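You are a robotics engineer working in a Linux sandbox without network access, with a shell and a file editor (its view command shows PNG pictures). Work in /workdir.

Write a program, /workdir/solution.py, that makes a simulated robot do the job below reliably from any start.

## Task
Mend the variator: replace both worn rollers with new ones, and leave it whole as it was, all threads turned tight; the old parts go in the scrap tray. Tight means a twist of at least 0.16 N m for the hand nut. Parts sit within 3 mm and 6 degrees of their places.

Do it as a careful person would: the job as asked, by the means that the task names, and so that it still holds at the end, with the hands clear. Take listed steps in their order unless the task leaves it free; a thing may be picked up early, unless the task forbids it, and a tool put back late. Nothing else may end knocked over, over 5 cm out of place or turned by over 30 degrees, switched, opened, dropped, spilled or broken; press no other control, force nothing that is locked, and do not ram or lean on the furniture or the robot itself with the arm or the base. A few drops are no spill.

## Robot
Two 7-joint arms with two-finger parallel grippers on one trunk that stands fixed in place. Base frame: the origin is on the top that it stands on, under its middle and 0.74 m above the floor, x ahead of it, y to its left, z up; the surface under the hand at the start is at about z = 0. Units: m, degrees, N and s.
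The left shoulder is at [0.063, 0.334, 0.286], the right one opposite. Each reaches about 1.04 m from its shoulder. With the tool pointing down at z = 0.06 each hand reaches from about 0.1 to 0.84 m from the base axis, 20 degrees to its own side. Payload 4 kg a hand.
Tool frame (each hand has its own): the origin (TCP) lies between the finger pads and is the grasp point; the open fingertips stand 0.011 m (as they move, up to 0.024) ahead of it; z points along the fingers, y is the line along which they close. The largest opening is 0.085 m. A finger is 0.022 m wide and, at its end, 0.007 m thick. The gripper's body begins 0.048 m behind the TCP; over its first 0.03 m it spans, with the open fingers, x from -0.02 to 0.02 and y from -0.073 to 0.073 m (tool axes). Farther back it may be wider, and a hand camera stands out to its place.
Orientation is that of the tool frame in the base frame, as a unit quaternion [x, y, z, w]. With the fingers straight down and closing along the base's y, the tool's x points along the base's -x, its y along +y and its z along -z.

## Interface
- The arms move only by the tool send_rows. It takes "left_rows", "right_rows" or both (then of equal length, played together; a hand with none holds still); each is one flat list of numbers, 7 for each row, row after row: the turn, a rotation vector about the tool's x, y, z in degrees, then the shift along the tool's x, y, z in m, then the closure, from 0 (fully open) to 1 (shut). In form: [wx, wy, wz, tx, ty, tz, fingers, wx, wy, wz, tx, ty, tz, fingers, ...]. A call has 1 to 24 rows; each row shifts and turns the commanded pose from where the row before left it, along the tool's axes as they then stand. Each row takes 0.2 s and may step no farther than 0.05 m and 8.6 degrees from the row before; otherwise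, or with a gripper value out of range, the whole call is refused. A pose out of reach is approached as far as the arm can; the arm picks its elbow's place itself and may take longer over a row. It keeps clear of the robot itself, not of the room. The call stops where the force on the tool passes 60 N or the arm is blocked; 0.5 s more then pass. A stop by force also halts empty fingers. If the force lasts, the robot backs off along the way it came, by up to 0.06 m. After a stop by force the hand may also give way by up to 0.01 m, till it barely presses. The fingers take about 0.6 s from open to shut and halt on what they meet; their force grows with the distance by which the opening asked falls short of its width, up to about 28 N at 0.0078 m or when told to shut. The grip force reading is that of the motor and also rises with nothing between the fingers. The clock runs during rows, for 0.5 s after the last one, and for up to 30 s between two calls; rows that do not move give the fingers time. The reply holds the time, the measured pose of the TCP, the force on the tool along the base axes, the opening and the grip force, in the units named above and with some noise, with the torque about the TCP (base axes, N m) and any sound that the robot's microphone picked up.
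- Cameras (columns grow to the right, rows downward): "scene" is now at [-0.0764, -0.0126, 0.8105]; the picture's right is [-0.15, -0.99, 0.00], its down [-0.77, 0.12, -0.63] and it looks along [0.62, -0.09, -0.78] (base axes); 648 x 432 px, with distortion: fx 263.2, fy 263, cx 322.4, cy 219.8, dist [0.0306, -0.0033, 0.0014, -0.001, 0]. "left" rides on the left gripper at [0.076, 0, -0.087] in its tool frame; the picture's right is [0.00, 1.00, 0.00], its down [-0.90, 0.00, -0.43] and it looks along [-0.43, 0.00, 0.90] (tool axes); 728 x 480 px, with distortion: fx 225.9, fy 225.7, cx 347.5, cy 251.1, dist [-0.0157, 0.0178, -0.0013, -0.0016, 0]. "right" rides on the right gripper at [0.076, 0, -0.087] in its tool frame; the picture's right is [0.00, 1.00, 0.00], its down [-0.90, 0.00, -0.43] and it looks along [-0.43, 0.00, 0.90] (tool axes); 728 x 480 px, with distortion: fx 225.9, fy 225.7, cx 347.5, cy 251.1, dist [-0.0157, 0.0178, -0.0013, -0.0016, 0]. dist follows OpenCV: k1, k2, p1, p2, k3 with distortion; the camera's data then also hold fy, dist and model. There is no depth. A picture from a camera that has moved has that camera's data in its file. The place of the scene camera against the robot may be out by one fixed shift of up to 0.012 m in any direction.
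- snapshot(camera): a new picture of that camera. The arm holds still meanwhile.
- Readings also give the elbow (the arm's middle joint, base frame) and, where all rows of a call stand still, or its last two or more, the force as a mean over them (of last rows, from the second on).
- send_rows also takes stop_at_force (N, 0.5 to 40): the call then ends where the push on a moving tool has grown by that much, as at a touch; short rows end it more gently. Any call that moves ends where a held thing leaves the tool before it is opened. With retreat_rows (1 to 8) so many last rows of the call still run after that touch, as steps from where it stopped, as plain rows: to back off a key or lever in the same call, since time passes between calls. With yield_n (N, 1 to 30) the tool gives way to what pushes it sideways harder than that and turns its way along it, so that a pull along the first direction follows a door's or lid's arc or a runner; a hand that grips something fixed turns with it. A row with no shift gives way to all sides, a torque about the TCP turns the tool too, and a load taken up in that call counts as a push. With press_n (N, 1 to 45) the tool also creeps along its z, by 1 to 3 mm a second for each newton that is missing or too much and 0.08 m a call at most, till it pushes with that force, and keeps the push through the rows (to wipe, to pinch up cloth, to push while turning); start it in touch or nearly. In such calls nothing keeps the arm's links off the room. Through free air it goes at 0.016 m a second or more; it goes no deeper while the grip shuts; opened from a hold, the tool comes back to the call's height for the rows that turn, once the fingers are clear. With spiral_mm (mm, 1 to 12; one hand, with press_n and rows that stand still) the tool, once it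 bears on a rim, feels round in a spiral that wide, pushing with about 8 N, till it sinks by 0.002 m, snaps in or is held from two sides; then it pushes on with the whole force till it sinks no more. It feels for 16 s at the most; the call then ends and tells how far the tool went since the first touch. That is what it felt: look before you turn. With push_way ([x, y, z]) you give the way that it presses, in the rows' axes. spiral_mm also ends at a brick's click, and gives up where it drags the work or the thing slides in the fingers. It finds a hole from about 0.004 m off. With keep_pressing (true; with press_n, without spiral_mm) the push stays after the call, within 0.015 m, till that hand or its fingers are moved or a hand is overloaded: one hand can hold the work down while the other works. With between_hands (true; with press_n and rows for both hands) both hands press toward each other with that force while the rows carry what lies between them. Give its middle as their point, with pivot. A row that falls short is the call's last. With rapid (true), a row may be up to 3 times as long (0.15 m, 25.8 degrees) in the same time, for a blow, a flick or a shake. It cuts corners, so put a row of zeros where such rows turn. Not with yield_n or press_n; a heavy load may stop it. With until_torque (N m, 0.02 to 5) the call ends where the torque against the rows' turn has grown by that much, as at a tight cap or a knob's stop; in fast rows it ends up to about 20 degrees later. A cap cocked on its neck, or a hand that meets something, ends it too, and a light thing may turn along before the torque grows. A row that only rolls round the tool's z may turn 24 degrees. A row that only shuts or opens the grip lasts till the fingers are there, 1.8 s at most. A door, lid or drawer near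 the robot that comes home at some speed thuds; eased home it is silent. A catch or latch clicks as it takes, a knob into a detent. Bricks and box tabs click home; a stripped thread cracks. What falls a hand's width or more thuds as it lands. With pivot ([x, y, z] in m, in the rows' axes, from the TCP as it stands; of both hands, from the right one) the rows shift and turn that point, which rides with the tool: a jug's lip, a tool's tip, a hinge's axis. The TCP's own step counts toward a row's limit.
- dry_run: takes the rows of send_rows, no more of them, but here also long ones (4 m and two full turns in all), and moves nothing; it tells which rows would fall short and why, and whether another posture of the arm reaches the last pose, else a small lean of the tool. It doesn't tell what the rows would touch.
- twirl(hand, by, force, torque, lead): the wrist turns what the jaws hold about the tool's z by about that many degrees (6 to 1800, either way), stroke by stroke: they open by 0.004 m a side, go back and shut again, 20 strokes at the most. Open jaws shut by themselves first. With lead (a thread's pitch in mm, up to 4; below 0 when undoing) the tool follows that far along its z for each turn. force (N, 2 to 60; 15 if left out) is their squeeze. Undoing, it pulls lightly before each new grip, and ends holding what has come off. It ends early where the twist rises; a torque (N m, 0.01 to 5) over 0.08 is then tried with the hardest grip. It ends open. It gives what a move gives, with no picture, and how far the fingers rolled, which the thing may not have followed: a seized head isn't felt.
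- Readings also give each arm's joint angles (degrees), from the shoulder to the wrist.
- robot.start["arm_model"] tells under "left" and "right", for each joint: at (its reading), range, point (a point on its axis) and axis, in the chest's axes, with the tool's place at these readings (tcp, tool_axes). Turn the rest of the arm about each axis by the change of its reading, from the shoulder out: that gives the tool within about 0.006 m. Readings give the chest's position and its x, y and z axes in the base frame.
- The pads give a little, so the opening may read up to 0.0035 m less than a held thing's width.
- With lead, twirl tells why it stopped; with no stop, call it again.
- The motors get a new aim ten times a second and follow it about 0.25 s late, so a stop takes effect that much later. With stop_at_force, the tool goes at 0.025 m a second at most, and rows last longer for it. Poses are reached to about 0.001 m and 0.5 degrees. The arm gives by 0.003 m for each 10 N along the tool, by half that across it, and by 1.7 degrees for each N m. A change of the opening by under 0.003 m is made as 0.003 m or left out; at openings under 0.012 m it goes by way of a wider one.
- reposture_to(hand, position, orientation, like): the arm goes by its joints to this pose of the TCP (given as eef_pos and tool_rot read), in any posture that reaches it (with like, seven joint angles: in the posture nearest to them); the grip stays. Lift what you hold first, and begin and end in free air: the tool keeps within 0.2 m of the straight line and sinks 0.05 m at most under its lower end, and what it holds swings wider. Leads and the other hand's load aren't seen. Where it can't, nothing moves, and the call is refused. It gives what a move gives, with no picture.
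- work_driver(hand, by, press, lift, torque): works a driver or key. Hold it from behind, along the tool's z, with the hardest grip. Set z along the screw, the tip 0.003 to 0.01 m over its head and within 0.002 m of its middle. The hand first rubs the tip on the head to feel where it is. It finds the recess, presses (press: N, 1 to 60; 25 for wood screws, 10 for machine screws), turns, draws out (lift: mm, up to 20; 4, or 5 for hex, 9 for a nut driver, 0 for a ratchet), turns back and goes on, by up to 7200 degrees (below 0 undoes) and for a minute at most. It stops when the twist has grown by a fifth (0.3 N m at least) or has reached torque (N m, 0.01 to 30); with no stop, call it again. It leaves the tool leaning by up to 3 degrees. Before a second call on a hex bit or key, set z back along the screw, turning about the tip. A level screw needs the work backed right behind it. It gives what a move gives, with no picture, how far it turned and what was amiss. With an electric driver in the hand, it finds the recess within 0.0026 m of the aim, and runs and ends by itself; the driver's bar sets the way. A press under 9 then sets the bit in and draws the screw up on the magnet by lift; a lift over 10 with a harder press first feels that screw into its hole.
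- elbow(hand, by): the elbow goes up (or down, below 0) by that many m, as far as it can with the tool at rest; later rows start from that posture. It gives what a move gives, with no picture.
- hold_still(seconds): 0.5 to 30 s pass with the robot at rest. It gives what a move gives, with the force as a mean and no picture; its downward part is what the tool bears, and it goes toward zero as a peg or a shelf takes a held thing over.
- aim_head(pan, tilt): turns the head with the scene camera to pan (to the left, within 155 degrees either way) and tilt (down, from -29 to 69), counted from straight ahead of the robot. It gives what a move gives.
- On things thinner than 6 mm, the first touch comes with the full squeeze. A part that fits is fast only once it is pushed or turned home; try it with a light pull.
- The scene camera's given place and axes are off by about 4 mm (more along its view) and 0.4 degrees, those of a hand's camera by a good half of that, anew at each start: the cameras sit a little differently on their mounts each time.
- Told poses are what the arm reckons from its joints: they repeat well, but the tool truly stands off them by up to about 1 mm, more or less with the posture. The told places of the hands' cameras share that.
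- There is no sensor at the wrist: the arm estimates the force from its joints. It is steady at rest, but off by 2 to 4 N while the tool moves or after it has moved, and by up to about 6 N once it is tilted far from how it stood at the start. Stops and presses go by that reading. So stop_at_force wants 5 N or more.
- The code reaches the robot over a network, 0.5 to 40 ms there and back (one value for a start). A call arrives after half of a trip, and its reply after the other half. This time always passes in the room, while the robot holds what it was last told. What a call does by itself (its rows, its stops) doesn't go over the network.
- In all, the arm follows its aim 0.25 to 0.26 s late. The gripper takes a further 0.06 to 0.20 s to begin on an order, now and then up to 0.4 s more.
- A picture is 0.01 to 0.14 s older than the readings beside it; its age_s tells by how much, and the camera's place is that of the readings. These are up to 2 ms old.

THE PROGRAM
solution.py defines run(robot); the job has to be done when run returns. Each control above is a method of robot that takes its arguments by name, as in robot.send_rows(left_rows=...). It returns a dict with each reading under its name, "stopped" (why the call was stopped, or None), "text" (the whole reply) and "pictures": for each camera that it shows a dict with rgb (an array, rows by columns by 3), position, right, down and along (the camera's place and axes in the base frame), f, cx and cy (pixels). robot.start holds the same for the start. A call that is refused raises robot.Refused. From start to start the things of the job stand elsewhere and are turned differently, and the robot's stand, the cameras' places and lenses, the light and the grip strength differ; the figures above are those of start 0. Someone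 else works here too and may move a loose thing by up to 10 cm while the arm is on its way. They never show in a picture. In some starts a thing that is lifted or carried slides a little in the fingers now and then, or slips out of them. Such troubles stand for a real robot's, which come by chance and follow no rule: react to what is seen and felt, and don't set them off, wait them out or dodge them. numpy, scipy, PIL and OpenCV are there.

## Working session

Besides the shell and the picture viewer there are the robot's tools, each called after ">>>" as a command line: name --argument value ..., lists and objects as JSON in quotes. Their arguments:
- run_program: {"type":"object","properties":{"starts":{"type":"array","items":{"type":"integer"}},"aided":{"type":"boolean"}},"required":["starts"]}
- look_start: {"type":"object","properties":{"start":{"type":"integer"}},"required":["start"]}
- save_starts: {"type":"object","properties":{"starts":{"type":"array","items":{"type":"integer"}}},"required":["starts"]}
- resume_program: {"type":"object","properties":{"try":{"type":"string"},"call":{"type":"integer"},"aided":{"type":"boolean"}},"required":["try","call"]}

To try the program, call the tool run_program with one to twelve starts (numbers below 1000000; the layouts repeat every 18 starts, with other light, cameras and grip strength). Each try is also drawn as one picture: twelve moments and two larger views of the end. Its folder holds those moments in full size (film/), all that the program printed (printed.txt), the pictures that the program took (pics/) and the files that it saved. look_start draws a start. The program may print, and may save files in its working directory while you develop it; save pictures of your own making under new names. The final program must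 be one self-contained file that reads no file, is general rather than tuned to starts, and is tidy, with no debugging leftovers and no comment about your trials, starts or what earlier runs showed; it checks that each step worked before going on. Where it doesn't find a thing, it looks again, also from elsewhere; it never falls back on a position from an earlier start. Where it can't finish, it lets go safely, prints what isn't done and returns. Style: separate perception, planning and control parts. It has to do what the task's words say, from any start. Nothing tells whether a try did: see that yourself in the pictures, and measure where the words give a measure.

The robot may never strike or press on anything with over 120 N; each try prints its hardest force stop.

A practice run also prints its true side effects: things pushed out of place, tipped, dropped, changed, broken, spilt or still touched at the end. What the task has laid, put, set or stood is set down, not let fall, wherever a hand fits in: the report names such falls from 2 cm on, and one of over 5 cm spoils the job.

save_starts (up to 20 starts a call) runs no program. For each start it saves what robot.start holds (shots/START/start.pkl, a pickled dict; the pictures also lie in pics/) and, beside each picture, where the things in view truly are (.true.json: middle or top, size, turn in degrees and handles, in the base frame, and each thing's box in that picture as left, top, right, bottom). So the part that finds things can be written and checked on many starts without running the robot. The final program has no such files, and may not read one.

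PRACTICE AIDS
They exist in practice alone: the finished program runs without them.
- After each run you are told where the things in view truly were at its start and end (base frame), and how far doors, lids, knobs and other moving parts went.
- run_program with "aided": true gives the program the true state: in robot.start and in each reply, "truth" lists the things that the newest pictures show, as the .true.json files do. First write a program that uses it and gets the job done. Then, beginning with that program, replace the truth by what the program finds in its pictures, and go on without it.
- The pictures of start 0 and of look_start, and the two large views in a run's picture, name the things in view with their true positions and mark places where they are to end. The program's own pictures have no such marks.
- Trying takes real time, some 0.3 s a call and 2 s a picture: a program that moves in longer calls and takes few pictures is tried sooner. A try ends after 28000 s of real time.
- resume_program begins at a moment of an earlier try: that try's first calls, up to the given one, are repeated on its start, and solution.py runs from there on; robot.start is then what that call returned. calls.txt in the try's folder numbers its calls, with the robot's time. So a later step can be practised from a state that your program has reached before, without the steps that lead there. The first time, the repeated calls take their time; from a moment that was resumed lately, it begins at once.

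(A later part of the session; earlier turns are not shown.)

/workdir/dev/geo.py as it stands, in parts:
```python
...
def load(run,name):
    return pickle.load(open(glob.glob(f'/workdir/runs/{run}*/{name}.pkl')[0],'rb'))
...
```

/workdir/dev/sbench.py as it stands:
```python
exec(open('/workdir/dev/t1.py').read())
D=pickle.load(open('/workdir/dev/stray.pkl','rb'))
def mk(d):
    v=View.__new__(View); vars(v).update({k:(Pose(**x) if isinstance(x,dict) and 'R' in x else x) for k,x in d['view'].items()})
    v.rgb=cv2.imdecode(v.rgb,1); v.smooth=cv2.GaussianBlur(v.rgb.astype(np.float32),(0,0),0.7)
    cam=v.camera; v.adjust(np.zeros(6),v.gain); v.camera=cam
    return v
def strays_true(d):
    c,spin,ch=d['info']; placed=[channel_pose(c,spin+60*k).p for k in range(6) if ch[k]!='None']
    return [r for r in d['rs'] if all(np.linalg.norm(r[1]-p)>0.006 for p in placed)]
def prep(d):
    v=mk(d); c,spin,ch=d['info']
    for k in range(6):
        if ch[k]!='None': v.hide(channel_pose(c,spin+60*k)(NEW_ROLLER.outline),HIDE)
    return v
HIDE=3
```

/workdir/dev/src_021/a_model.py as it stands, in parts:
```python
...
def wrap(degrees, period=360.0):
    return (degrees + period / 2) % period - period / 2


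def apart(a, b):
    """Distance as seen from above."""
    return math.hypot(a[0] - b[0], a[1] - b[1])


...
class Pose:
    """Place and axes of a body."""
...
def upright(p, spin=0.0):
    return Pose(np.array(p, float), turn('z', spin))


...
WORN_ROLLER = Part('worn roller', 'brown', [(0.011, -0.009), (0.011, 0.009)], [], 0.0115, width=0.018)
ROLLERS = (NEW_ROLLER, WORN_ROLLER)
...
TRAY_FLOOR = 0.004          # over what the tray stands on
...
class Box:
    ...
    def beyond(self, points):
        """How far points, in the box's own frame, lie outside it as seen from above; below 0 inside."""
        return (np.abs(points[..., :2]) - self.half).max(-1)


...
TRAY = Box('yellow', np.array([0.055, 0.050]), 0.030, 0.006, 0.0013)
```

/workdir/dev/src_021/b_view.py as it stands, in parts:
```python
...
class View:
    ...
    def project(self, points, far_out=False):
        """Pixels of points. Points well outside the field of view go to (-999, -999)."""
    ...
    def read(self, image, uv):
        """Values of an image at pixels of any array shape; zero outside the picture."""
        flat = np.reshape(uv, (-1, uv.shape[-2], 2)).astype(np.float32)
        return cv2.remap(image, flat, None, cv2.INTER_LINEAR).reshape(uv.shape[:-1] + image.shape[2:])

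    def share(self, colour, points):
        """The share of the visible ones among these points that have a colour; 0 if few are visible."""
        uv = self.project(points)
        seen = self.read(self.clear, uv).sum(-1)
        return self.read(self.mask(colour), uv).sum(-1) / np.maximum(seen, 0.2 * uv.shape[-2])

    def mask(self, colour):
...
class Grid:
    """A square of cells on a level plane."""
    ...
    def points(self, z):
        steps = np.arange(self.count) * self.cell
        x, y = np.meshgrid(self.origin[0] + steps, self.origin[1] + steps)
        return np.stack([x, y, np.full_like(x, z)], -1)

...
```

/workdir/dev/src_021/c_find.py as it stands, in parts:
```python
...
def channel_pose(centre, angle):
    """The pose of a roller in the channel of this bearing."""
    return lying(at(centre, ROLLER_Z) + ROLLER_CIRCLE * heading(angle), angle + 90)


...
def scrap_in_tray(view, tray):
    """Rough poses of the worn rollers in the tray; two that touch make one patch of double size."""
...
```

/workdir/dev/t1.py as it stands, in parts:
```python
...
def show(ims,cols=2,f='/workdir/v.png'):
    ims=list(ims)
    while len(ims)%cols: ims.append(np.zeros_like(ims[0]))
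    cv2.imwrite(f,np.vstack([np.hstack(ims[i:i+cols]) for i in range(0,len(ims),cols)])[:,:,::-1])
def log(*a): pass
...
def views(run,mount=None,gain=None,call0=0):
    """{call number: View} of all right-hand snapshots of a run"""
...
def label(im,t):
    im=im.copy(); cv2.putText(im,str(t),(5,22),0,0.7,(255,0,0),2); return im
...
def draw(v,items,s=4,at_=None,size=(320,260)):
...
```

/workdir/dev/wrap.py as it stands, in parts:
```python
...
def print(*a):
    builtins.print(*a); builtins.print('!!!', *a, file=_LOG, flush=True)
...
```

>>> run_program --starts '[4,5,6,7,8,9]' --aided true

```text
start 4: the program ran to its end; ended at 406 s after 252 calls; force stops 0; side effects: none; picture: runs/022_start4/film.png
truly, at the start (base frame, m): fan pulley middle [0.52, -0.23, 0.053], turned 0.0 degrees; sliding pulley middle [0.52, -0.23, 0.089], turned 0.0 degrees; variator roller middle [0.652, -0.221, 0.02], turned -120.0 degrees; variator roller middle [0.698, -0.235, 0.02], turned -57.0 degrees; dust cover middle [0.52, -0.23, 0.116], turned 0.0 degrees; clamp washer middle [0.52, -0.23, 0.14], turned 0.0 degrees; hand nut middle [0.52, -0.23, 0.152], turned 0.0 degrees; scrap top [0.79, -0.08, 0.013], turned 0.0 degrees; variator leaflet middle [0.511, 0.148, 0.133], turned 7.0 degrees; variator stand middle [0.52, -0.23, 0.082], turned 0.0 degrees; variator board middle [0.52, -0.155, 0.011], turned 0.0 degrees
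truly, at the end (base frame, m): fan pulley middle [0.52, -0.23, 0.053], turned -1.0 degrees; pulley boss middle [0.519, -0.23, 0.088], turned -1.0 degrees; sliding pulley middle [0.519, -0.23, 0.089], turned -4.0 degrees; variator roller middle [0.558, -0.233, 0.093], turned -2.0 degrees; variator roller middle [0.497, -0.262, 0.093], turned 56.0 degrees; variator roller middle [0.502, -0.196, 0.094], turned 116.0 degrees; variator roller middle [0.481, -0.227, 0.094], turned 176.0 degrees; variator roller middle [0.54, -0.198, 0.094], turned -124.0 degrees; variator roller middle [0.536, -0.264, 0.094], turned -64.0 degrees; ramp plate middle [0.406, -0.1, 0.021], turned 0.0 degrees; dust cover middle [0.256, -0.123, 0.029], turned -1.0 degrees; clamp washer middle [0.574, -0.064, 0.012], turned 0.0 degrees; hand nut middle [0.508, -0.058, 0.018], turned -4.0 degrees; worn roller middle [0.816, -0.081, 0.022], turned -7.0 degrees; worn roller middle [0.777, -0.081, 0.024], turned 180.0 degrees; scrap top [0.79, -0.08, 0.013], turned 0.0 degrees
Trying again: the worn roller slipped out of the fingers.
Trying again: the fingers did not get hold of the worn roller.
Trying again: the worn roller slipped out of the fingers.
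Trying again: the fingers missed the worn roller.
Trying again: the worn roller slipped out of the fingers.
Trying again: the new roller slipped out of the fingers.
Trying again: the new roller slipped out of the fingers.
Trying again: the new roller slipped out of the fingers.

start 5: the program ran to its end; ended at 288 s after 164 calls; force stops 0; side effects: none; picture: runs/022_start5/film.png
truly, at the start (base frame, m): fan pulley middle [0.47, -0.23, 0.053], turned 0.0 degrees; sliding pulley middle [0.47, -0.23, 0.089], turned 0.0 degrees; variator roller middle [0.586, -0.158, 0.02], turned -70.0 degrees; variator roller middle [0.665, -0.305, 0.02], turned 44.0 degrees; dust cover middle [0.47, -0.23, 0.116], turned 0.0 degrees; clamp washer middle [0.47, -0.23, 0.14], turned 0.0 degrees; hand nut middle [0.47, -0.23, 0.152], turned 0.0 degrees; scrap top [0.74, -0.08, 0.013], turned 0.0 degrees; variator stand middle [0.47, -0.23, 0.082], turned 0.0 degrees; variator leaflet middle [0.538, 0.154, 0.133], turned -1.0 degrees; variator board middle [0.47, -0.155, 0.011], turned 0.0 degrees
truly, at the end (base frame, m): fan pulley middle [0.471, -0.23, 0.053], turned 0.0 degrees; pulley boss middle [0.471, -0.231, 0.088], turned 3.0 degrees; sliding pulley middle [0.471, -0.231, 0.089], turned 13.0 degrees; variator roller middle [0.507, -0.222, 0.093], turned 13.0 degrees; variator roller middle [0.482, -0.194, 0.093], turned 73.0 degrees; variator roller middle [0.444, -0.202, 0.093], turned 133.0 degrees; variator roller middle [0.434, -0.24, 0.093], turned -167.0 degrees; variator roller middle [0.46, -0.264, 0.098], turned -17.0 degrees; variator roller middle [0.497, -0.259, 0.094], turned -48.0 degrees; ramp plate middle [0.46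, -0.082, 0.021], turned 0.0 degrees; dust cover middle [0.323, -0.124, 0.029], turned 0.0 degrees; clamp washer middle [0.623, -0.082, 0.012], turned 0.0 degrees; hand nut middle [0.557, -0.075, 0.018], turned -3.0 degrees; worn roller middle [0.749, -0.081, 0.025], turned 180.0 degrees; scrap top [0.74, -0.08, 0.013], turned 0.0 degrees; variator stand middle [0.47, -0.23, 0.082], turned 0.0 degrees
Trying again: the worn roller slipped out of the fingers.
Trying again: the worn roller slipped out of the fingers.
Trying again: the worn roller slipped out of the fingers.
Trying again: the new roller slipped out of the fingers.
Trying again: the new roller slipped out of the fingers.
Trying again: the fingers did not get hold of the new roller.

start 6: the program ran to its end; ended at 410 s after 251 calls; force stops 0; side effects: none; picture: runs/022_start6/film.png
truly, at the start (base frame, m): fan pulley middle [0.52, -0.23, 0.053], turned 0.0 degrees; sliding pulley middle [0.52, -0.23, 0.089], turned 0.0 degrees; variator roller middle [0.723, -0.16, 0.02], turned 95.0 degrees; variator roller middle [0.47, -0.353, 0.009], turned -178.0 degrees; dust cover middle [0.52, -0.23, 0.116], turned 0.0 degrees; clamp washer middle [0.52, -0.23, 0.14], turned 0.0 degrees; hand nut middle [0.52, -0.23, 0.152], turned 0.0 degrees; scrap top [0.79, -0.08, 0.013], turned 0.0 degrees; variator leaflet middle [0.579, 0.161, 0.133], turned -11.0 degrees
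truly, at the end (base frame, m): fan pulley middle [0.52, -0.23, 0.053], turned 1.0 degrees; pulley boss middle [0.52, -0.229, 0.088], turned 2.0 degrees; sliding pulley middle [0.519, -0.229, 0.089], turned 7.0 degrees; variator roller middle [0.558, -0.224, 0.093], turned -173.0 degrees; variator roller middle [0.504, -0.265, 0.093], turned -112.0 degrees; variator roller middle [0.497, -0.199, 0.093], turned 127.0 degrees; variator roller middle [0.482, -0.234, 0.094], turned -172.0 degrees; variator roller middle [0.534, -0.193, 0.093], turned 67.0 degrees; variator roller middle [0.543, -0.26, 0.093], turned -53.0 degrees; ramp plate middle [0.509, -0.081, 0.021], turned 0.0 degrees; dust cover middle [0.371, -0.122, 0.029], turned 0.0 degrees; clamp washer middle [0.268, -0.056, 0.012], turned 8.0 degrees; hand nut middle [0.627, -0.091, 0.018], turned -5.0 degrees; worn roller middle [0.816, -0.072, 0.022], turned 62.0 degrees; worn roller middle [0.776, -0.077, 0.025], turned 179.0 degrees; scrap top [0.79, -0.08, 0.013], turned 0.0 degrees
Trying again: the worn roller slipped out of the fingers.
Trying again: the worn roller slipped out of the fingers.
Trying again: the worn roller slipped out of the fingers.
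Trying again: the new roller slipped out of the fingers.
Trying again: the new roller slipped out of the fingers.
Trying again: the new roller slipped out of the fingers.
Trying again: the new roller slipped out of the fingers.

start 7: the program ran to its end; ended at 443 s after 278 calls; force stops 0; side effects: none; picture: runs/022_start7/film.png
truly, at the start (base frame, m): fan pulley middle [0.52, -0.23, 0.053], turned 0.0 degrees; sliding pulley middle [0.52, -0.23, 0.089], turned 0.0 degrees; variator roller middle [0.711, -0.262, 0.021], turned 166.0 degrees; variator roller middle [0.73, -0.227, 0.02], turned 165.0 degrees; dust cover middle [0.52, -0.23, 0.116], turned 0.0 degrees; clamp washer middle [0.52, -0.23, 0.14], turned 0.0 degrees; hand nut middle [0.52, -0.23, 0.152], turned 0.0 degrees; scrap top [0.79, -0.08, 0.013], turned 0.0 degrees; variator leaflet middle [0.492, 0.154, 0.133], turned -2.0 degrees; variator stand middle [0.52, -0.23, 0.082], turned 0.0 degrees
truly, at the end (base frame, m): fan pulley middle [0.52, -0.231, 0.053], turned 0.0 degrees; pulley boss middle [0.521, -0.231, 0.088], turned 2.0 degrees; sliding pulley middle [0.521, -0.231, 0.089], turned -1.0 degrees; variator roller middle [0.558, -0.232, 0.093], turned 0.0 degrees; variator roller middle [0.54, -0.199, 0.093], turned 60.0 degrees; variator roller middle [0.501, -0.198, 0.093], turned 119.0 degrees; variator roller middle [0.483, -0.231, 0.094], turned 179.0 degrees; variator roller middle [0.502, -0.264, 0.093], turned -121.0 degrees; variator roller middle [0.539, -0.265, 0.093], turned -61.0 degrees; ramp plate middle [0.511, -0.081, 0.021], turned 0.0 degrees; dust cover middle [0.373, -0.123, 0.029], turned 0.0 degrees; clamp washer middle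 [0.673, -0.142, 0.012], turned 0.0 degrees; hand nut middle [0.631, -0.095, 0.018], turned -3.0 degrees; worn roller middle [0.788, -0.081, 0.022], turned -100.0 degrees; scrap top [0.79, -0.081, 0.013], turned 0.0 degrees; variator stand middle [0.52, -0.231, 0.082], turned 0.0 degrees
Trying again: the worn roller slipped out of the fingers.
Trying again: the fingers did not get hold of the worn roller.
Trying again: the worn roller slipped out of the fingers.
Trying again: the fingers did not get hold of the worn roller.
Trying again: the worn roller slipped out of the fingers.
Trying again: the worn roller slipped out of the fingers.
Trying again: the new roller slipped out of the fingers.
Trying again: the new roller slipped out of the fingers.
Trying again: the new roller slipped out of the fingers.
Trying again: the new roller slipped out of the fingers.

start 8: the program ran to its end; ended at 381 s after 223 calls; force stops 0; side effects: none; picture: runs/022_start8/film.png
truly, at the start (base frame, m): fan pulley middle [0.52, -0.23, 0.053], turned 0.0 degrees; sliding pulley middle [0.52, -0.23, 0.089], turned 0.0 degrees; variator roller middle [0.708, -0.286, 0.02], turned -68.0 degrees; variator roller middle [0.726, -0.155, 0.02], turned 61.0 degrees; dust cover middle [0.52, -0.23, 0.116], turned 0.0 degrees; clamp washer middle [0.52, -0.23, 0.14], turned 0.0 degrees; hand nut middle [0.52, -0.23, 0.152], turned 0.0 degrees; scrap top [0.79, -0.08, 0.013], turned 0.0 degrees; variator leaflet middle [0.564, 0.125, 0.133], turned -1.0 degrees; variator stand middle [0.52, -0.23, 0.082], turned 0.0 degrees; variator board middle [0.52, -0.155, 0.011], turned 0.0 degrees
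truly, at the end (base frame, m): fan pulley middle [0.519, -0.23, 0.053], turned 1.0 degrees; pulley boss middle [0.519, -0.23, 0.088], turned 3.0 degrees; sliding pulley middle [0.519, -0.231, 0.089], turned 9.0 degrees; variator roller middle [0.556, -0.225, 0.094], turned 9.0 degrees; variator roller middle [0.504, -0.267, 0.094], turned -111.0 degrees; variator roller middle [0.495, -0.2, 0.094], turned 129.0 degrees; variator roller middle [0.48, -0.237, 0.093], turned -171.0 degrees; variator roller middle [0.534, -0.192, 0.098], turned 159.0 degrees; variator roller middle [0.543, -0.261, 0.094], turned -51.0 degrees; ramp plate middle [0.508, -0.082, 0.021], turned 0.0 degrees; dust cover middle [0.371, -0.124, 0.029], turned -1.0 degrees; clamp washer middle [0.269, -0.059, 0.012], turned 0.0 degrees; hand nut middle [0.628, -0.094, 0.018], turned -6.0 degrees; worn roller middle [0.817, -0.076, 0.022], turned -33.0 degrees; worn roller middle [0.793, -0.08, 0.024], turned 153.0 degrees; scrap top [0.79, -0.08, 0.013], turned 0.0 degrees
Trying again: the worn roller slipped out of the fingers.
Trying again: the worn roller slipped out of the fingers.
Trying again: the worn roller slipped out of the fingers.
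Trying again: the new roller slipped out of the fingers.
Trying again: the new roller slipped out of the fingers.
Trying again: the new roller slipped out of the fingers.
Trying again: the new roller slipped out of the fingers.

start 9: the program ran to its end; ended at 367 s after 226 calls; force stops 0; side effects: none; picture: runs/022_start9/film.png
truly, at the start (base frame, m): fan pulley middle [0.52, -0.23, 0.053], turned 0.0 degrees; sliding pulley middle [0.52, -0.23, 0.089], turned 0.0 degrees; variator roller middle [0.719, -0.249, 0.02], turned 180.0 degrees; variator roller middle [0.714, -0.302, 0.02], turned 110.0 degrees; dust cover middle [0.52, -0.23, 0.116], turned 0.0 degrees; clamp washer middle [0.52, -0.23, 0.14], turned 0.0 degrees; hand nut middle [0.52, -0.23, 0.152], turned 0.0 degrees; scrap top [0.79, -0.08, 0.013], turned 0.0 degrees; variator stand middle [0.52, -0.23, 0.082], turned 0.0 degrees; variator leaflet middle [0.576, 0.137, 0.133], turned 4.0 degrees
truly, at the end (base frame, m): fan pulley middle [0.52, -0.231, 0.053], turned 0.0 degrees; pulley boss middle [0.52, -0.231, 0.088], turned 1.0 degrees; sliding pulley middle [0.52, -0.231, 0.089], turned 1.0 degrees; variator roller middle [0.559, -0.231, 0.093], turned 1.0 degrees; variator roller middle [0.501, -0.265, 0.093], turned 61.0 degrees; variator roller middle [0.5, -0.198, 0.094], turned 121.0 degrees; variator roller middle [0.482, -0.232, 0.094], turned -179.0 degrees; variator roller middle [0.539, -0.198, 0.094], turned -118.0 degrees; variator roller middle [0.54, -0.264, 0.094], turned -59.0 degrees; ramp plate middle [0.509, -0.081, 0.021], turned 0.0 degrees; dust cover middle [0.372, -0.122, 0.029], turned 0.0 degrees; clamp washer middle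 [0.672, -0.141, 0.012], turned 1.0 degrees; hand nut middle [0.629, -0.094, 0.018], turned -2.0 degrees; worn roller middle [0.806, -0.089, 0.022], turned -32.0 degrees; worn roller middle [0.763, -0.083, 0.025], turned -180.0 degrees; scrap top [0.792, -0.08, 0.013], turned 0.0 degrees
Trying again: the worn roller slipped out of the fingers.
Trying again: the worn roller slipped out of the fingers.
Trying again: the new roller slipped out of the fingers.
Trying again: the new roller slipped out of the fingers.
Trying again: the new roller slipped out of the fingers.
```

```bash
cd /workdir; for s in 5 8; do echo "## $s"; grep -nE "channels|pick stray|INJECT|!!!|=== step|scrap area|tray <" runs/022_start$s/log.txt | cut -c1-230 | tail -42; done
```

```text
## 5
1:=== step 0 find the variator (after call 0)
16:    board <[470.4, -154.9, -0.0] ax[0.0, 0.0] sp-0.0> [0.0, 1000.0, 0.0] 422 tray <[740.2, -82.5, 8.8] ax[0.0, 0.0] sp-0.1> [<[586.4, -159.4, 20.4] ax[-53.2, -21.2] sp19.3> <[665.5, -305.9, 20.3] ax[-49.9, 28.2] sp-29.5>]
17:=== step 1 undo the hand nut (after call 8)
59:=== step 2 take the washer off (after call 38)
75:=== step 3 take the dust cover off (after call 48)
91:=== step 4 take the ramp plate off (after call 58)
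107:=== step 5 put the worn rollers in the scrap tray (after call 68)
119:    channels [471.6, -230.7] 0 30 [n w n n w n] []
135:    tray <[738.7, -80.8, 9.2] ax[0.0, -0.0] sp-0.3> []
147:    channels [471.9, -230.7] -1.5 28.5 [n None n n w n] []
153:89 191.8 send 10  [464.4, -273.4, 163.2] y-121.4 g0.0 F[0.9, -1.5, 0.4] Tz-0.12 j-21,40  INJECTED drop of worn roller over the pulley
154:!!! Trying again: the worn roller slipped out of the fingers.
166:    channels [472.2, -230.8] -0.25 29.75 [n None n n None n] [[worn roller <[471.2, -275.8, 96.0] ax[57.3, -1.3] sp-1.3>]]
167:    pick stray worn roller <[471.2, -275.8, 96.0] ax[57.3, -1.3] sp-1.3> G(T<[473.7, -273.7, 119.7] y-140.0 l14.0> cost=42)
173:99 203.9 send 10  [455.5, -278.8, 170.3] y-140.1 g0.0 F[-0.6, -1.4, -0.1] Tz-0.15 j-22,40  INJECTED drop of worn roller over the pulley
174:!!! Trying again: the worn roller slipped out of the fingers.
188:    channels [471.0, -231.2] 3.25 33.25 [n None n n None n] [[worn roller <[451.0, -267.2, 96.0] ax[50.1, -27.8] sp-29.1>]]
189:    pick stray worn roller <[451.0, -267.2, 96.0] ax[50.1, -27.8] sp-29.1> G(T<[451.0, -267.2, 117.8] y-120.0 l0.0> cost=11)
195:109 215.8 send 10  [433.4, -262.4, 174.7] y-120.1 g0.0 F[1.5, -0.2, 0.8] Tz-0.2 j-25,38  INJECTED drop of worn roller over the pulley
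196:!!! Trying again: the worn roller slipped out of the fingers.
208:    channels [471.5, -231.2] 7 37 [n None n n None n] [[worn roller <[434.5, -262.2, 96.0] ax[36.8, -43.9] sp-50.0>]]
209:    pick stray worn roller <[434.5, -262.2, 96.0] ax[36.8, -43.9] sp-50.0> G(T<[433.7, -264.4, 121.2] y-110.0 l27.0> cost=56)
222:    tray <[741.6, -81.0, 9.1] ax[0.0, -0.0] sp-0.0> [<[718.0, -80.7, 24.1] ax[0.2, 57.3] sp89.8>]
236:    channels [472.5, -231.3] 8.25 38.25 [n None n n None n] []
241:    scrap area 351.3
242:    scrap area 394.5
243:    tray <[741.7, -80.5, 9.1] ax[0.0, 0.0] sp-0.1> [<[750.4, -82.2, 24.1] ax[57.3, -0.1] sp-0.1> <[700.5, -81.1, 24.1] ax[57.3, -0.1] sp-0.1>]
244:=== step 6 fit the new rollers (after call 128)
248:    channels [472.3, -231.1] 8.25 38.25 [n None n n None n] []
262:    channels [472.5, -231.4] 8.25 38.25 [n None n n None n] []
264:139 260.0 send 10  [485.9, -191.0, 165.6] y-111.6 g0.0 F[1.9, 0.2, -1.7] Tz-0.14 j-16,42  INJECTED drop of new roller over the pulley
265:!!! Trying again: the new roller slipped out of the fingers.
273:    channels [472.2, -231.2] 8.25 38.25 [n n n n None n] []
287:    channels [472.3, -231.3] 8.25 38.25 [n n n n None n] []
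289:152 277.1 send 10  [449.7, -275.4, 167.9] y-111.6 g0.0 F[1.8, -0.9, 0.5] Tz-0.08 j-15,53  INJECTED drop of new roller over the pulley
290:!!! Trying again: the new roller slipped out of the fingers.
300:    channels [472.4, -231.1] 8.25 38.25 [n n n n None n] [[new roller <[456.4, -270.1, 96.0] ax[53.0, -21.7] sp-22.3>]]
301:    pick stray new roller <[456.4, -270.1, 96.0] ax[53.0, -21.7] sp-22.3> G(T<[456.4, -270.1, 117.8] y-110.0 l0.0> cost=10)
306:!!! Trying again: the fingers did not get hold of the new roller.
320:    channels [472.3, -230.9] 13 43 [n n n n n n] []
## 8
82:=== step 3 take the dust cover off (after call 49)
99:=== step 4 take the ramp plate off (after call 59)
115:=== step 5 put the worn rollers in the scrap tray (after call 69)
127:    channels [518.5, -231.2] 0.25 30.25 [n w n n w n] []
133:77 176.3 send 10  [555.9, -208.6, 163.1] y-119.9 g0.0 F[-0.1, 2.1, 1.2] Tz-0.24 j-17,37  INJECTED drop of worn roller over the pulley
134:!!! Trying again: the worn roller slipped out of the fingers.
149:    channels [518.5, -231.0] 2.5 32.5 [n None n n w n] [[worn roller <[553.5, -206.0, 96.0] ax[-33.3, 46.6] sp125.5>]]
150:    pick stray worn roller <[553.5, -206.0, 96.0] ax[-33.3, 46.6] sp125.5> G(T<[555.2, -201.3, 121.1] y-110.0 l-27.0> cost=63)
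156:87 189.2 send 10  [558.4, -188.1, 171.0] y-110.2 g0.0 F[0.3, 1.8, 1.6] Tz-0.19 j-12,35  INJECTED drop of worn roller over the pulley
157:!!! Trying again: the worn roller slipped out of the fingers.
170:    channels [517.9, -230.8] 3.25 33.25 [n None n n w n] [[worn roller <[552.9, -205.8, 96.0] ax[-33.3, 46.6] sp125.5>]]
171:    pick stray worn roller <[552.9, -205.8, 96.0] ax[-33.3, 46.6] sp125.5> G(T<[552.9, -206.1, 120.5] y-100.0 l-14.0> cost=50)
183:    tray <[789.6, -82.5, 9.2] ax[0.0, 0.0] sp0.3> []
197:    channels [518.2, -230.5] 4.25 34.25 [n None n n w n] []
203:110 221.3 send 10  [516.3, -275.7, 167.2] y-115.6 g0.0 F[-0.1, 1.9, 0.6] Tz-0.07 j-18,48  INJECTED drop of worn roller over the pulley
204:!!! Trying again: the worn roller slipped out of the fingers.
213:    channels [517.9, -230.4] 4 34 [n None n n None n] [[worn roller <[519.9, -274.4, 96.0] ax[57.2, 2.6] sp2.6>]]
214:    pick stray worn roller <[519.9, -274.4, 96.0] ax[57.2, 2.6] sp2.6> G(T<[522.4, -272.3, 119.7] y-140.0 l14.0> cost=43)
226:    tray <[789.6, -82.6, 9.1] ax[0.0, -0.0] sp0.3> [<[813.6, -82.6, 24.1] ax[57.3, -0.0] sp-0.0>]
238:    channels [518.6, -231.1] 3.75 33.75 [n None n n None n] []
243:    scrap area 454.9
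244:    tray <[789.5, -81.5, 8.9] ax[0.0, 0.0] sp0.6> [<[795.1, -80.7, 23.9] ax[57.3, 0.6] sp0.6>]
290:=== step 6 fit the new rollers (after call 152)
294:    channels [518.4, -231.3] 3.5 33.5 [n None n n None n] []
308:    channels [518.4, -231.5] 3.5 33.5 [n None n n None n] []
310:163 295.4 send 10  [528.4, -181.5, 175.3] y-123.7 g0.0 F[-0.2, 2.7, -0.4] Tz-0.14 j-31,22  INJECTED drop of new roller over the pulley
311:!!! Trying again: the new roller slipped out of the fingers.
318:    channels [517.9, -230.8] 3.25 33.25 [n None n n None n] [[new roller <[512.9, -173.8, 96.0] ax[-57.1, -5.0] sp-175.0>]]
319:    pick stray new roller <[512.9, -173.8, 96.0] ax[-57.1, -5.0] sp-175.0> G(T<[521.7, -172.2, 118.1] y-170.0 l0.0> cost=46)
325:!!! Trying again: the new roller slipped out of the fingers.
339:    channels [519.2, -230.1] 4.25 34.25 [n None n n None n] [[new roller <[515.2, -177.1, 96.0] ax[-57.1, -4.3] sp-175.7>]]
340:    pick stray new roller <[515.2, -177.1, 96.0] ax[-57.1, -4.3] sp-175.7> G(T<[515.2, -170.2, 119.7] y-90.0 l-38.0> cost=52)
369:    channels [518.8, -230.4] 4 34 [n None n n None n] []
371:195 351.7 send 10  [556.7, -203.8, 163.6] y-116.0 g0.0 F[0.1, 3.8, 0.2] Tz-0.06 j-30,33  INJECTED drop of new roller over the pulley
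372:!!! Trying again: the new roller slipped out of the fingers.
380:    channels [518.7, -230.3] 4 34 [n None n n None n] [[new roller <[554.7, -205.3, 96.0] ax[-32.7, 47.1] sp124.8>]]
381:    pick stray new roller <[554.7, -205.3, 96.0] ax[-32.7, 47.1] sp124.8> G(T<[554.7, -205.6, 119.7] y-100.0 l-14.0> cost=42)
388:205 361.5 send 10  [554.0, -205.4, 148.8] y-99.9 g0.0 F[0.3, 2.7, 1.0] Tz-0.05 j-29,39  INJECTED drop of new roller over the pulley
389:!!! Trying again: the new roller slipped out of the fingers.
402:    channels [517.8, -230.6] 7.75 37.75 [n n n n None n] []
418:    channels [517.7, -230.9] 7.75 37.75 [n n n n None n] []
435:    channels [518.1, -231.4] 9 39 [n n n n n n] []
```

```bash
cd /workdir; grep -nE "T worn roller" runs/022_start5/log.txt | tail -5; grep -nE "T worn roller" runs/022_start7/log.txt | tail -5;  grep -nE "scrap area|tray <" runs/022_start7/log.txt | tail -5
```

```text
186:      T worn roller [450, -267, 97] yaw -112.0 tilt 47
206:      T worn roller [433, -263, 94] yaw -112.0 tilt 76
218:      T worn roller [701, -81, 25] yaw 0.0 tilt 71
219:      T worn roller [749, -81, 96] yaw 179.0 tilt 68
239:      T worn roller [749, -81, 25] yaw 180.0 tilt 81
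248:      T worn roller [477, -256, 96] yaw -78.0 tilt 118
264:      T worn roller [474, -255, 91] yaw -69.0 tilt 90
275:      T worn roller [816, -81, 25] yaw 1.0 tilt 47
276:      T worn roller [770, -82, 98] yaw -96.0 tilt 131
293:      T worn roller [788, -81, 22] yaw -100.0 tilt 90
140:    tray <[791.2, -82.2, 9.2] ax[0.0, -0.0] sp0.3> []
279:    scrap area 358.5
280:    tray <[790.8, -82.4, 8.5] ax[0.0, -0.0] sp0.0> [<[815.3, -83.1, 23.5] ax[57.3, 0.0] sp0.0>]
295:    scrap area 326.3
296:    tray <[791.3, -81.9, 9.0] ax[0.0, 0.0] sp0.1> [<[816.0, -83.2, 24.0] ax[57.3, 0.1] sp0.1>]
```

```bash
cd /workdir; sed -n 270,300p runs/022_start7/log.txt | cut -c1-200; grep -n "snap" runs/022_start8/log.txt | sed -n 1,200p | awk -F: '$1>236 && $1<250'; grep -n "snap" runs/022_start8/log.txt | tail -2;  grep -n "snap" runs/022_start5/log.txt | tail -2
```

```text
142 257.4 send 5 stop_=6.0 [479.3, -254.4, 120.7] y-149.8 g31.9 F[-0.7, 1.2, -2.9] Tz0.2 j9,17  
143 258.6 send 1  [479.4, -254.5, 121.0] y-150.3 g22.3 F[-1.2, 1.2, -1.7] Tz0.23 j9,17  
144 259.7 send 3  [478.7, -254.4, 151.5] y-150.3 g22.3 F[-0.1, 0.3, -1.7] Tz-0.05 j9,17  
145 263.6 send 16  [754.5, -81.1, 124.4] y-179.8 g22.3 F[1.2, 0.0, -0.5] Tz-0.21 j16,-17  
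146 snap 
      T worn roller [816, -81, 25] yaw 1.0 tilt 47
      T worn roller [770, -82, 98] yaw -96.0 tilt 131
    hold worn roller <[6.8, -0.0, 24.6] ax[-49.0, 0.0] sp-7.9> -> <[6.7, 2.2, 33.7] ax[-49.0, -0.0] sp-8.0>
    tray score 0.9159 0.8955
    scrap area 358.5
    tray <[790.8, -82.4, 8.5] ax[0.0, -0.0] sp0.0> [<[815.3, -83.1, 23.5] ax[57.3, 0.0] sp0.0>]
    lay worn roller T<[763.6, -80.2, 57.5] y-180.0 l15.0>
147 264.8 send 3  [763.5, -80.4, 77.5] y-179.9 g22.3 F[0.0, 0.4, -0.3] Tz0.01 j15,-17  
148 266.5 send 5 stop_=6.0 [763.8, -80.4, 54.8] y-179.9 g22.3 F[0.6, 0.5, 0.3] Tz0.12 j15,-17  
149 267.8 send 1  [763.8, -80.4, 54.7] y-179.9 g31.2 F[0.5, 0.5, 0.6] Tz0.12 j15,-17  
150 268.7 send 2  [763.5, -80.2, 85.1] y-179.9 g31.7 F[-0.3, 0.1, -1.2] Tz-0.08 j15,-17  
151 272.0 send 13  [446.2, -231.2, 203.5] y-180.2 g31.7 F[-0.4, 1.1, -0.1] Tz-0.09 j15,-8  
152 snap 
      T variator roller [483, -231, 94] yaw -179.0 tilt 11
    variator <[521.7, -231.2, 65.9] ax[0.0, -0.0] sp0.0> [521.1, -231.6]
    channels [521.7, -231.2] 0.25 30.25 [n None n n None n] []
153 274.2 send 8  [662.6, -81.1, 185.3] y-179.7 g31.2 F[0.3, 0.8, -0.3] Tz0.09 j17,-19  
154 snap 
      T worn roller [788, -81, 22] yaw -100.0 tilt 90
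    tray score 0.942 0.925
    scrap area 326.3
    tray <[791.3, -81.9, 9.0] ax[0.0, 0.0] sp0.1> [<[816.0, -83.2, 24.0] ax[57.3, 0.1] sp0.1>]
155 276.7 send 9  [401.8, -256.4, 213.3] y-179.9 g31.2 F[-0.1, 1.3, 0.4] Tz-0.02 j16,-7  
156 snap 
    blobs worn roller [[<[379.4, -133.7, 61.0] ax[-34.6, -45.7] sp-127.1> 0]]
    search worn roller []
240:129 snap 
246:131 snap 
412:216 snap 
425:223 snap 
294:156 snap 
310:164 snap 
```

```bash
cd /workdir; cat > dev/q1.py <<'EOF'
exec(open('/workdir/dev/t1.py').read())
ims=[]
for run,n,p in (('022_start7',154,(0.79,-0.08,0.02)),('022_start8',129,(0.79,-0.08,0.02)),('022_start8',223,(0.534,-0.192,0.098)),('022_start5',164,(0.46,-0.264,0.098))):
    V=views(run); n=n if n in V else max(V)
    ims.append(label(draw(V[n],[],s=5,at_=p,size=(320,260)),f'{run} {n}'))
show(ims)
EOF
python dev/q1.py
```

```text
(no output)
```

View /workdir/v.png

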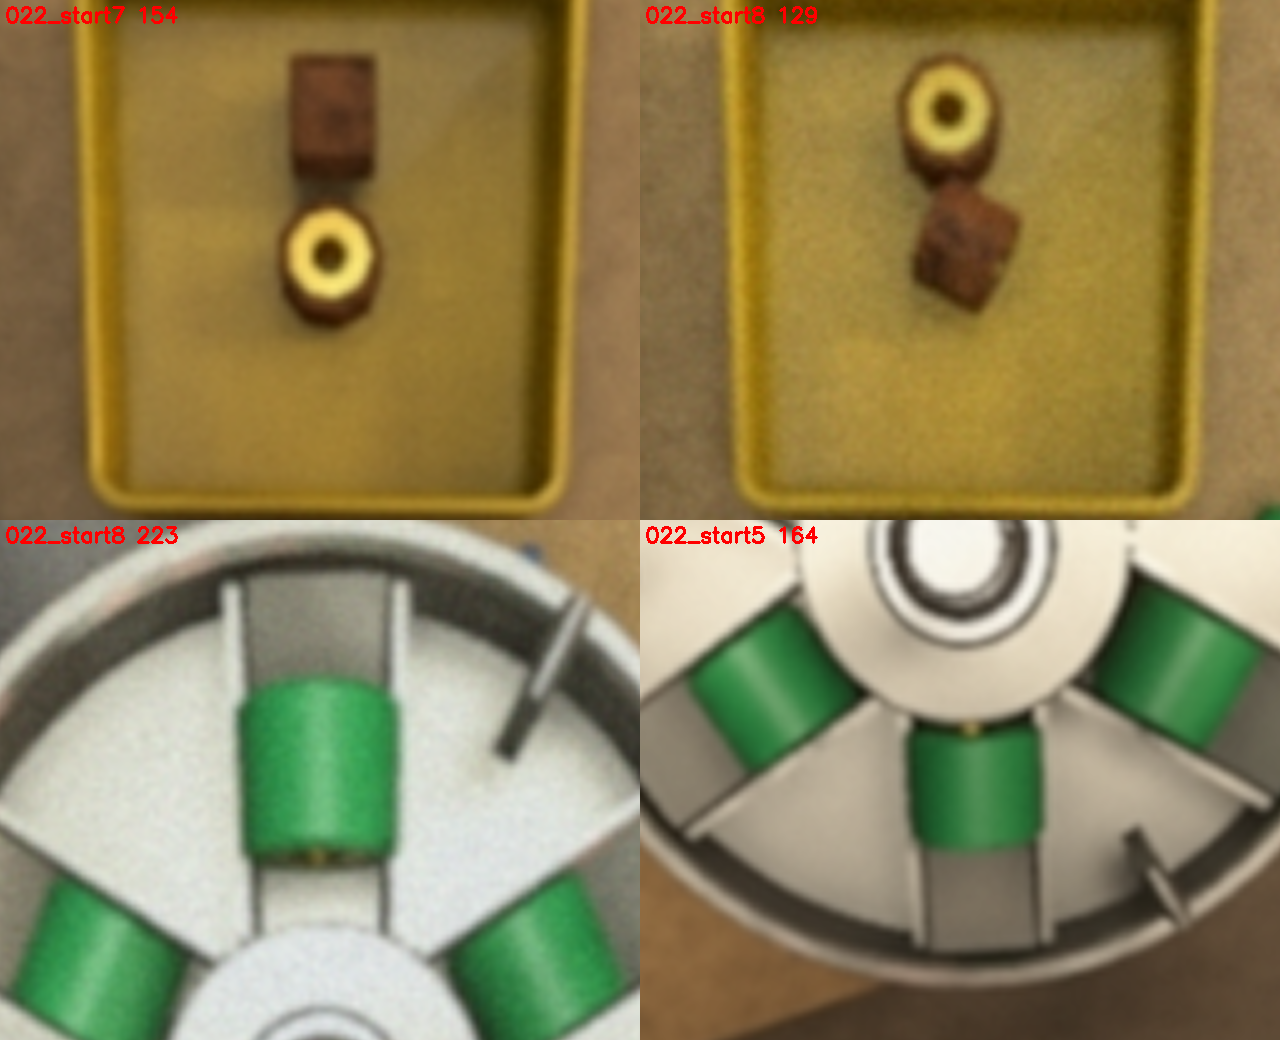

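```bash
cd /workdir; cat dev/mkstray.py; ls runs | sed 's/_.*//' | uniq -c; du -sh runs; df -h /workdir | tail -1
```

```text
exec(open('/workdir/dev/t1.py').read())
import re
out=[]
for d in sorted(glob.glob('/workdir/runs/01[6-9]_*')+glob.glob('/workdir/runs/02*')):
    run=d.split('/')[-1]
    try: V=views(run)
    except Exception as e: print(run,e); continue
    last=None; info=None; seen=set()
    for l in open(d+'/log.txt'):
        m=re.match(r'(\d+) snap',l)
        if m: last=int(m.group(1))
        m=re.match(r'\s+channels \[(\S+), (\S+)\] (\S+) \S+ \[(.*?)\]',l)
        kind=None
        if m: info=(np.array([float(m.group(1)),float(m.group(2))])/1000,float(m.group(3)),m.group(4).replace(' roller','').split()); kind='read'
        elif info and re.match(r'\s+pick \w+ roller',l) and last not in seen and apart(V[last].camera.p,info[0])<0.08 and V[last].camera.p[2]>0.24: kind='pick'
        if kind and last in V:
            seen.add(last); v=V[last]; t=v.truth; t=t.get('things',t) if isinstance(t,dict) else t
            if not t: continue
            rs=[(x['name'],np.array(x['centre']),x.get('tilt'),x.get('yaw')) for x in t if 'roller' in x['name'] and apart(x['centre'],info[0])<0.072 and 0.08<x['centre'][2]<0.125]
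            v.smooth=None; v.masks={}; v.truth=None; v.clear=None; v.rgb=cv2.imencode('.png',v.rgb)[1]
            out.append(dict(run=run,k=last,kind=kind,view={k:(vars(x) if isinstance(x,Pose) else x) for k,x in vars(v).items()},info=info,rs=rs))
pickle.dump(out,open('/workdir/dev/stray.pkl','wb')); print(len(out))
      1 002
      1 003
      1 004
      1 005
      1 006
      1 007
      1 008
      1 009
      2 010
      2 011
      2 012
      1 013
      2 014
      3 015
      6 016
     12 017
      4 018
     12 019
      6 020
      6 021
      6 022
2.7G	runs
/dev/vda        252G  4.6G   77G   6% /
```

```bash
cd /workdir; python dev/mkstray.py; cat > dev/q2.py <<'EOF'
exec(open('/workdir/dev/sbench.py').read())
rows=[]
for d in D:
    if d['kind']!='read': continue
    v=mk(d); c,spin,ch=d['info']
    for k in range(6):
        angle=spin+60*k
        roller=upright(channel_pose(c,angle).p,angle)
        back = roller([(x, y, 0.007) for x in np.linspace(-0.006, 0.006, 5) for y in np.linspace(-0.006, 0.006, 5)])
        for part in ROLLERS:
            if v.share(part.colour,back)>0.6:
                near=[r for r in d['rs'] if apart(r[1],roller.p)<0.015]
                if not near: continue
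                r=near[0]
                good=abs(r[1][2]-0.0935)<0.0021 and abs(wrap(r[3]-angle,180))<12 and apart(r[1],roller.p)<0.006
                ac=v.share(part.colour,roller([(x,y,0.005) for x in np.linspace(-0.004,0.004,5) for y in np.linspace(-0.015,0.015,61)]))*30.5
                al=v.share(part.colour,roller([(x,y,0.005) for y in np.linspace(-0.004,0.004,5) for x in np.linspace(-0.018,0.018,73)]))*36.5
                rows.append((d['run'],d['k'],k,part.name,good,ac,al,ch[k],r[1][2],wrap(r[3]-angle,180)))
for name in ('new roller','worn roller'):
    g=np.array([(r[5],r[6],r[6]-r[5]) for r in rows if r[4] and r[3]==name]); print(name,len(g)); print(np.percentile(g,[0,0.5,2,50,98,99.5,100],axis=0))
for r in rows:
    if not r[4]: print(r[:4],'%.1f %.1f'%r[5:7],r[7:])
EOF
python dev/q2.py
```

```text
695
new roller 2418
[[18.37 21.7  -2.83]
 [19.07 22.08  0.54]
 [19.2  22.21  2.27]
 [19.74 22.98  3.22]
 [20.56 24.06  4.25]
 [21.92 24.33  4.46]
 [26.08 30.84 11.13]]
worn roller 193
[[13.8  18.42  1.55]
 [14.36 18.44  1.66]
 [14.93 19.17  1.79]
 [17.33 20.24  2.99]
 [18.65 21.1   4.63]
 [19.   21.45  4.73]
 [19.03 21.48  5.07]]
('020_start4', 105, 4, 'worn roller') 18.9 17.5 ('None', np.float64(0.097), 26.75)
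('020_start4', 116, 4, 'worn roller') 19.1 17.6 ('None', np.float64(0.097), 51.75)
('021_start2', 94, 4, 'worn roller') 18.0 16.6 ('None', np.float64(0.097), 26.75)
('021_start2', 188, 4, 'new roller') 17.8 17.2 ('None', np.float64(0.097), 51.75)
('021_start3', 109, 4, 'worn roller') 15.5 16.6 ('None', np.float64(0.097), -8.75)
('021_start4', 91, 4, 'worn roller') 16.5 15.6 ('None', np.float64(0.097), -8.0)
('021_start5', 81, 1, 'worn roller') 16.5 17.1 ('None', np.float64(0.097), 7.5)
('022_start4', 81, 1, 'worn roller') 15.0 14.6 ('None', np.float64(0.097), -8.25)
('022_start4', 89, 1, 'worn roller') 14.8 14.1 ('None', np.float64(0.097), -7.0)
('022_start4', 99, 1, 'worn roller') 22.1 19.6 ('w', np.float64(0.097), 12.75)
('022_start4', 117, 1, 'worn roller') 19.6 18.2 ('None', np.float64(0.098), 6.5)
('022_start5', 103, 4, 'worn roller') 19.2 18.2 ('None', np.float64(0.097), 4.75)
('022_start5', 164, 4, 'new roller') 22.6 20.5 ('n', np.float64(0.098), -90.0)
('022_start6', 104, 4, 'worn roller') 17.7 16.2 ('None', np.float64(0.097), 27.5)
('022_start8', 209, 1, 'new roller') 22.0 20.4 ('n', np.float64(0.098), 89.25)
('022_start8', 216, 1, 'new roller') 22.0 20.6 ('n', np.float64(0.098), 89.25)
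('022_start8', 223, 1, 'new roller') 21.8 20.4 ('n', np.float64(0.098), -90.0)
('022_start9', 82, 1, 'worn roller') 15.0 15.1 ('None', np.float64(0.097), -19.0)
('022_start9', 105, 4, 'worn roller') 22.1 19.9 ('None', np.float64(0.097), -12.0)
('022_start9', 158, 1, 'new roller') 17.8 16.7 ('None', np.float64(0.097), 47.5)
```

```bash
cd /workdir; cat > dev/mktray.py <<'EOF'
exec(open('/workdir/dev/t1.py').read())
import re
out=[]
for d in sorted(glob.glob('/workdir/runs/01[6-9]_*')+glob.glob('/workdir/runs/02*')):
    run=d.split('/')[-1]
    try: V=views(run)
    except Exception as e: print(run,e); continue
    last=None; hold=False
    for l in open(d+'/log.txt'):
        m=re.match(r'(\d+) snap',l)
        if m: last=int(m.group(1)); hold=False
        if l.startswith('    hold'): hold=True
        m=re.match(r'\s+tray <\[(\S+), (\S+), (\S+)\] ax\S+ \S+ sp(\S+)>',l)
        if m and last in V and not hold:
            tray=upright(np.array([float(m.group(k)) for k in (1,2,3)])/1000,float(m.group(4)))
            v=V[last]; t=v.truth; t=t.get('things',t) if isinstance(t,dict) else t
            if not t: continue
            rs=[(x['name'],np.array(x['centre']),x.get('tilt'),x.get('yaw')) for x in t if 'roller' in x['name'] and apart(x['centre'],tray.p)<0.06]
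            v.smooth=None; v.masks={}; v.truth=None; v.clear=None; v.rgb=cv2.imencode('.png',v.rgb)[1]
            out.append(dict(run=run,k=last,view={k:(vars(x) if isinstance(x,Pose) else x) for k,x in vars(v).items()},tray=vars(tray),rs=rs))
pickle.dump(out,open('/workdir/dev/tray.pkl','wb')); print(len(out))
EOF
python dev/mktray.py
cat > dev/q3.py <<'EOF'
exec(open('/workdir/dev/sbench.py').read())
T=pickle.load(open('/workdir/dev/tray.pkl','rb'))
def areas(view,tray):
    grid = Grid((0, 0), TRAY.half.max(), 0.001)
    cells = grid.points(TRAY_FLOOR + WORN_ROLLER.radius)
    brown = (view.read(view.mask('brown'), view.project(tray(cells))) > 0.5) & (TRAY.beyond(cells) < 0)
    brown = cv2.morphologyEx(brown.astype(np.uint8), cv2.MORPH_OPEN, np.ones((2, 2), np.uint8))
    b2=cv2.morphologyEx(brown, cv2.MORPH_CLOSE, np.ones((3, 3), np.uint8))
    out=[]
    for c in cv2.findContours(b2, cv2.RETR_EXTERNAL, cv2.CHAIN_APPROX_SIMPLE)[0]:
        a=cv2.contourArea(cv2.convexHull(c))
        if a>30: out.append(int(a))
    return out,b2
ims=[]
for d in T:
    v=mk(d); tray=Pose(**d['tray'])
    a,b=areas(v,tray)
    print(d['run'],d['k'],len(d['rs']),a,len(scrap_in_tray(v,tray)))
    if len(ims)<40 and (len(a)!=2 or d['run']>'020'):
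        top=v.read(v.smooth,v.project(tray(Grid((0,0),TRAY.half.max(),0.001).points(0.015)))).clip(0,255).astype(np.uint8)
        ims.append(cv2.resize(np.hstack([top,np.dstack([b*255]*3)]),None,fx=1.4,fy=1.4))
show(ims,cols=4)
EOF
python dev/q3.py
```

```text
44
016_start3 217 2 [333, 320] 2
016_start4 216 2 [350, 329] 2
016_start5 222 2 [321, 354] 2
016_start6 225 2 [375, 359] 2
016_start7 236 2 [339, 324] 2
016_start8 215 2 [339, 331] 2
017_start11 224 2 [343, 333] 2
017_start12 300 2 [371, 366] 2
017_start14 234 2 [378, 397] 2
017_start15 217 2 [341, 332] 2
017_start16 225 2 [353, 355] 2
017_start17 207 2 [363, 366] 2
017_start19 223 2 [364, 388] 2
017_start20 207 2 [399, 384] 2
017_start21 236 2 [349, 359] 2
017_start9 218 2 [341, 344] 2
018_start23 100 2 [372, 330] 2
018_start24 124 1 [386] 1
018_start24 155 1 [371] 1
018_start24 174 1 [368] 1
018_start24 213 1 [376] 1
018_start24 241 1 [374] 1
018_start24 264 1 [352] 1
018_start26 244 2 [361, 356] 2
019_start23 232 2 [329, 328] 2
019_start27 232 2 [362, 348] 2
019_start28 253 2 [341, 362] 2
019_start29 251 2 [382, 396] 2
019_start30 97 1 [320] 1
019_start30 256 2 [335, 371] 2
019_start31 211 2 [343, 331] 2
019_start32 242 2 [371, 364] 2
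019_start33 233 2 [376, 374] 2
019_start34 221 2 [343, 390] 2
019_start35 227 2 [359, 353] 2
019_start36 237 2 [364, 358] 2
019_start37 243 2 [412, 396] 2
020_start2 104 0 [] 0
022_start4 157 2 [331, 169] 2
022_start5 128 2 [389, 325] 2
022_start6 130 2 [225, 367] 2
022_start7 154 2 [322, 74] 1
022_start8 129 2 [581] 1
022_start9 120 2 [308, 128] 1
```

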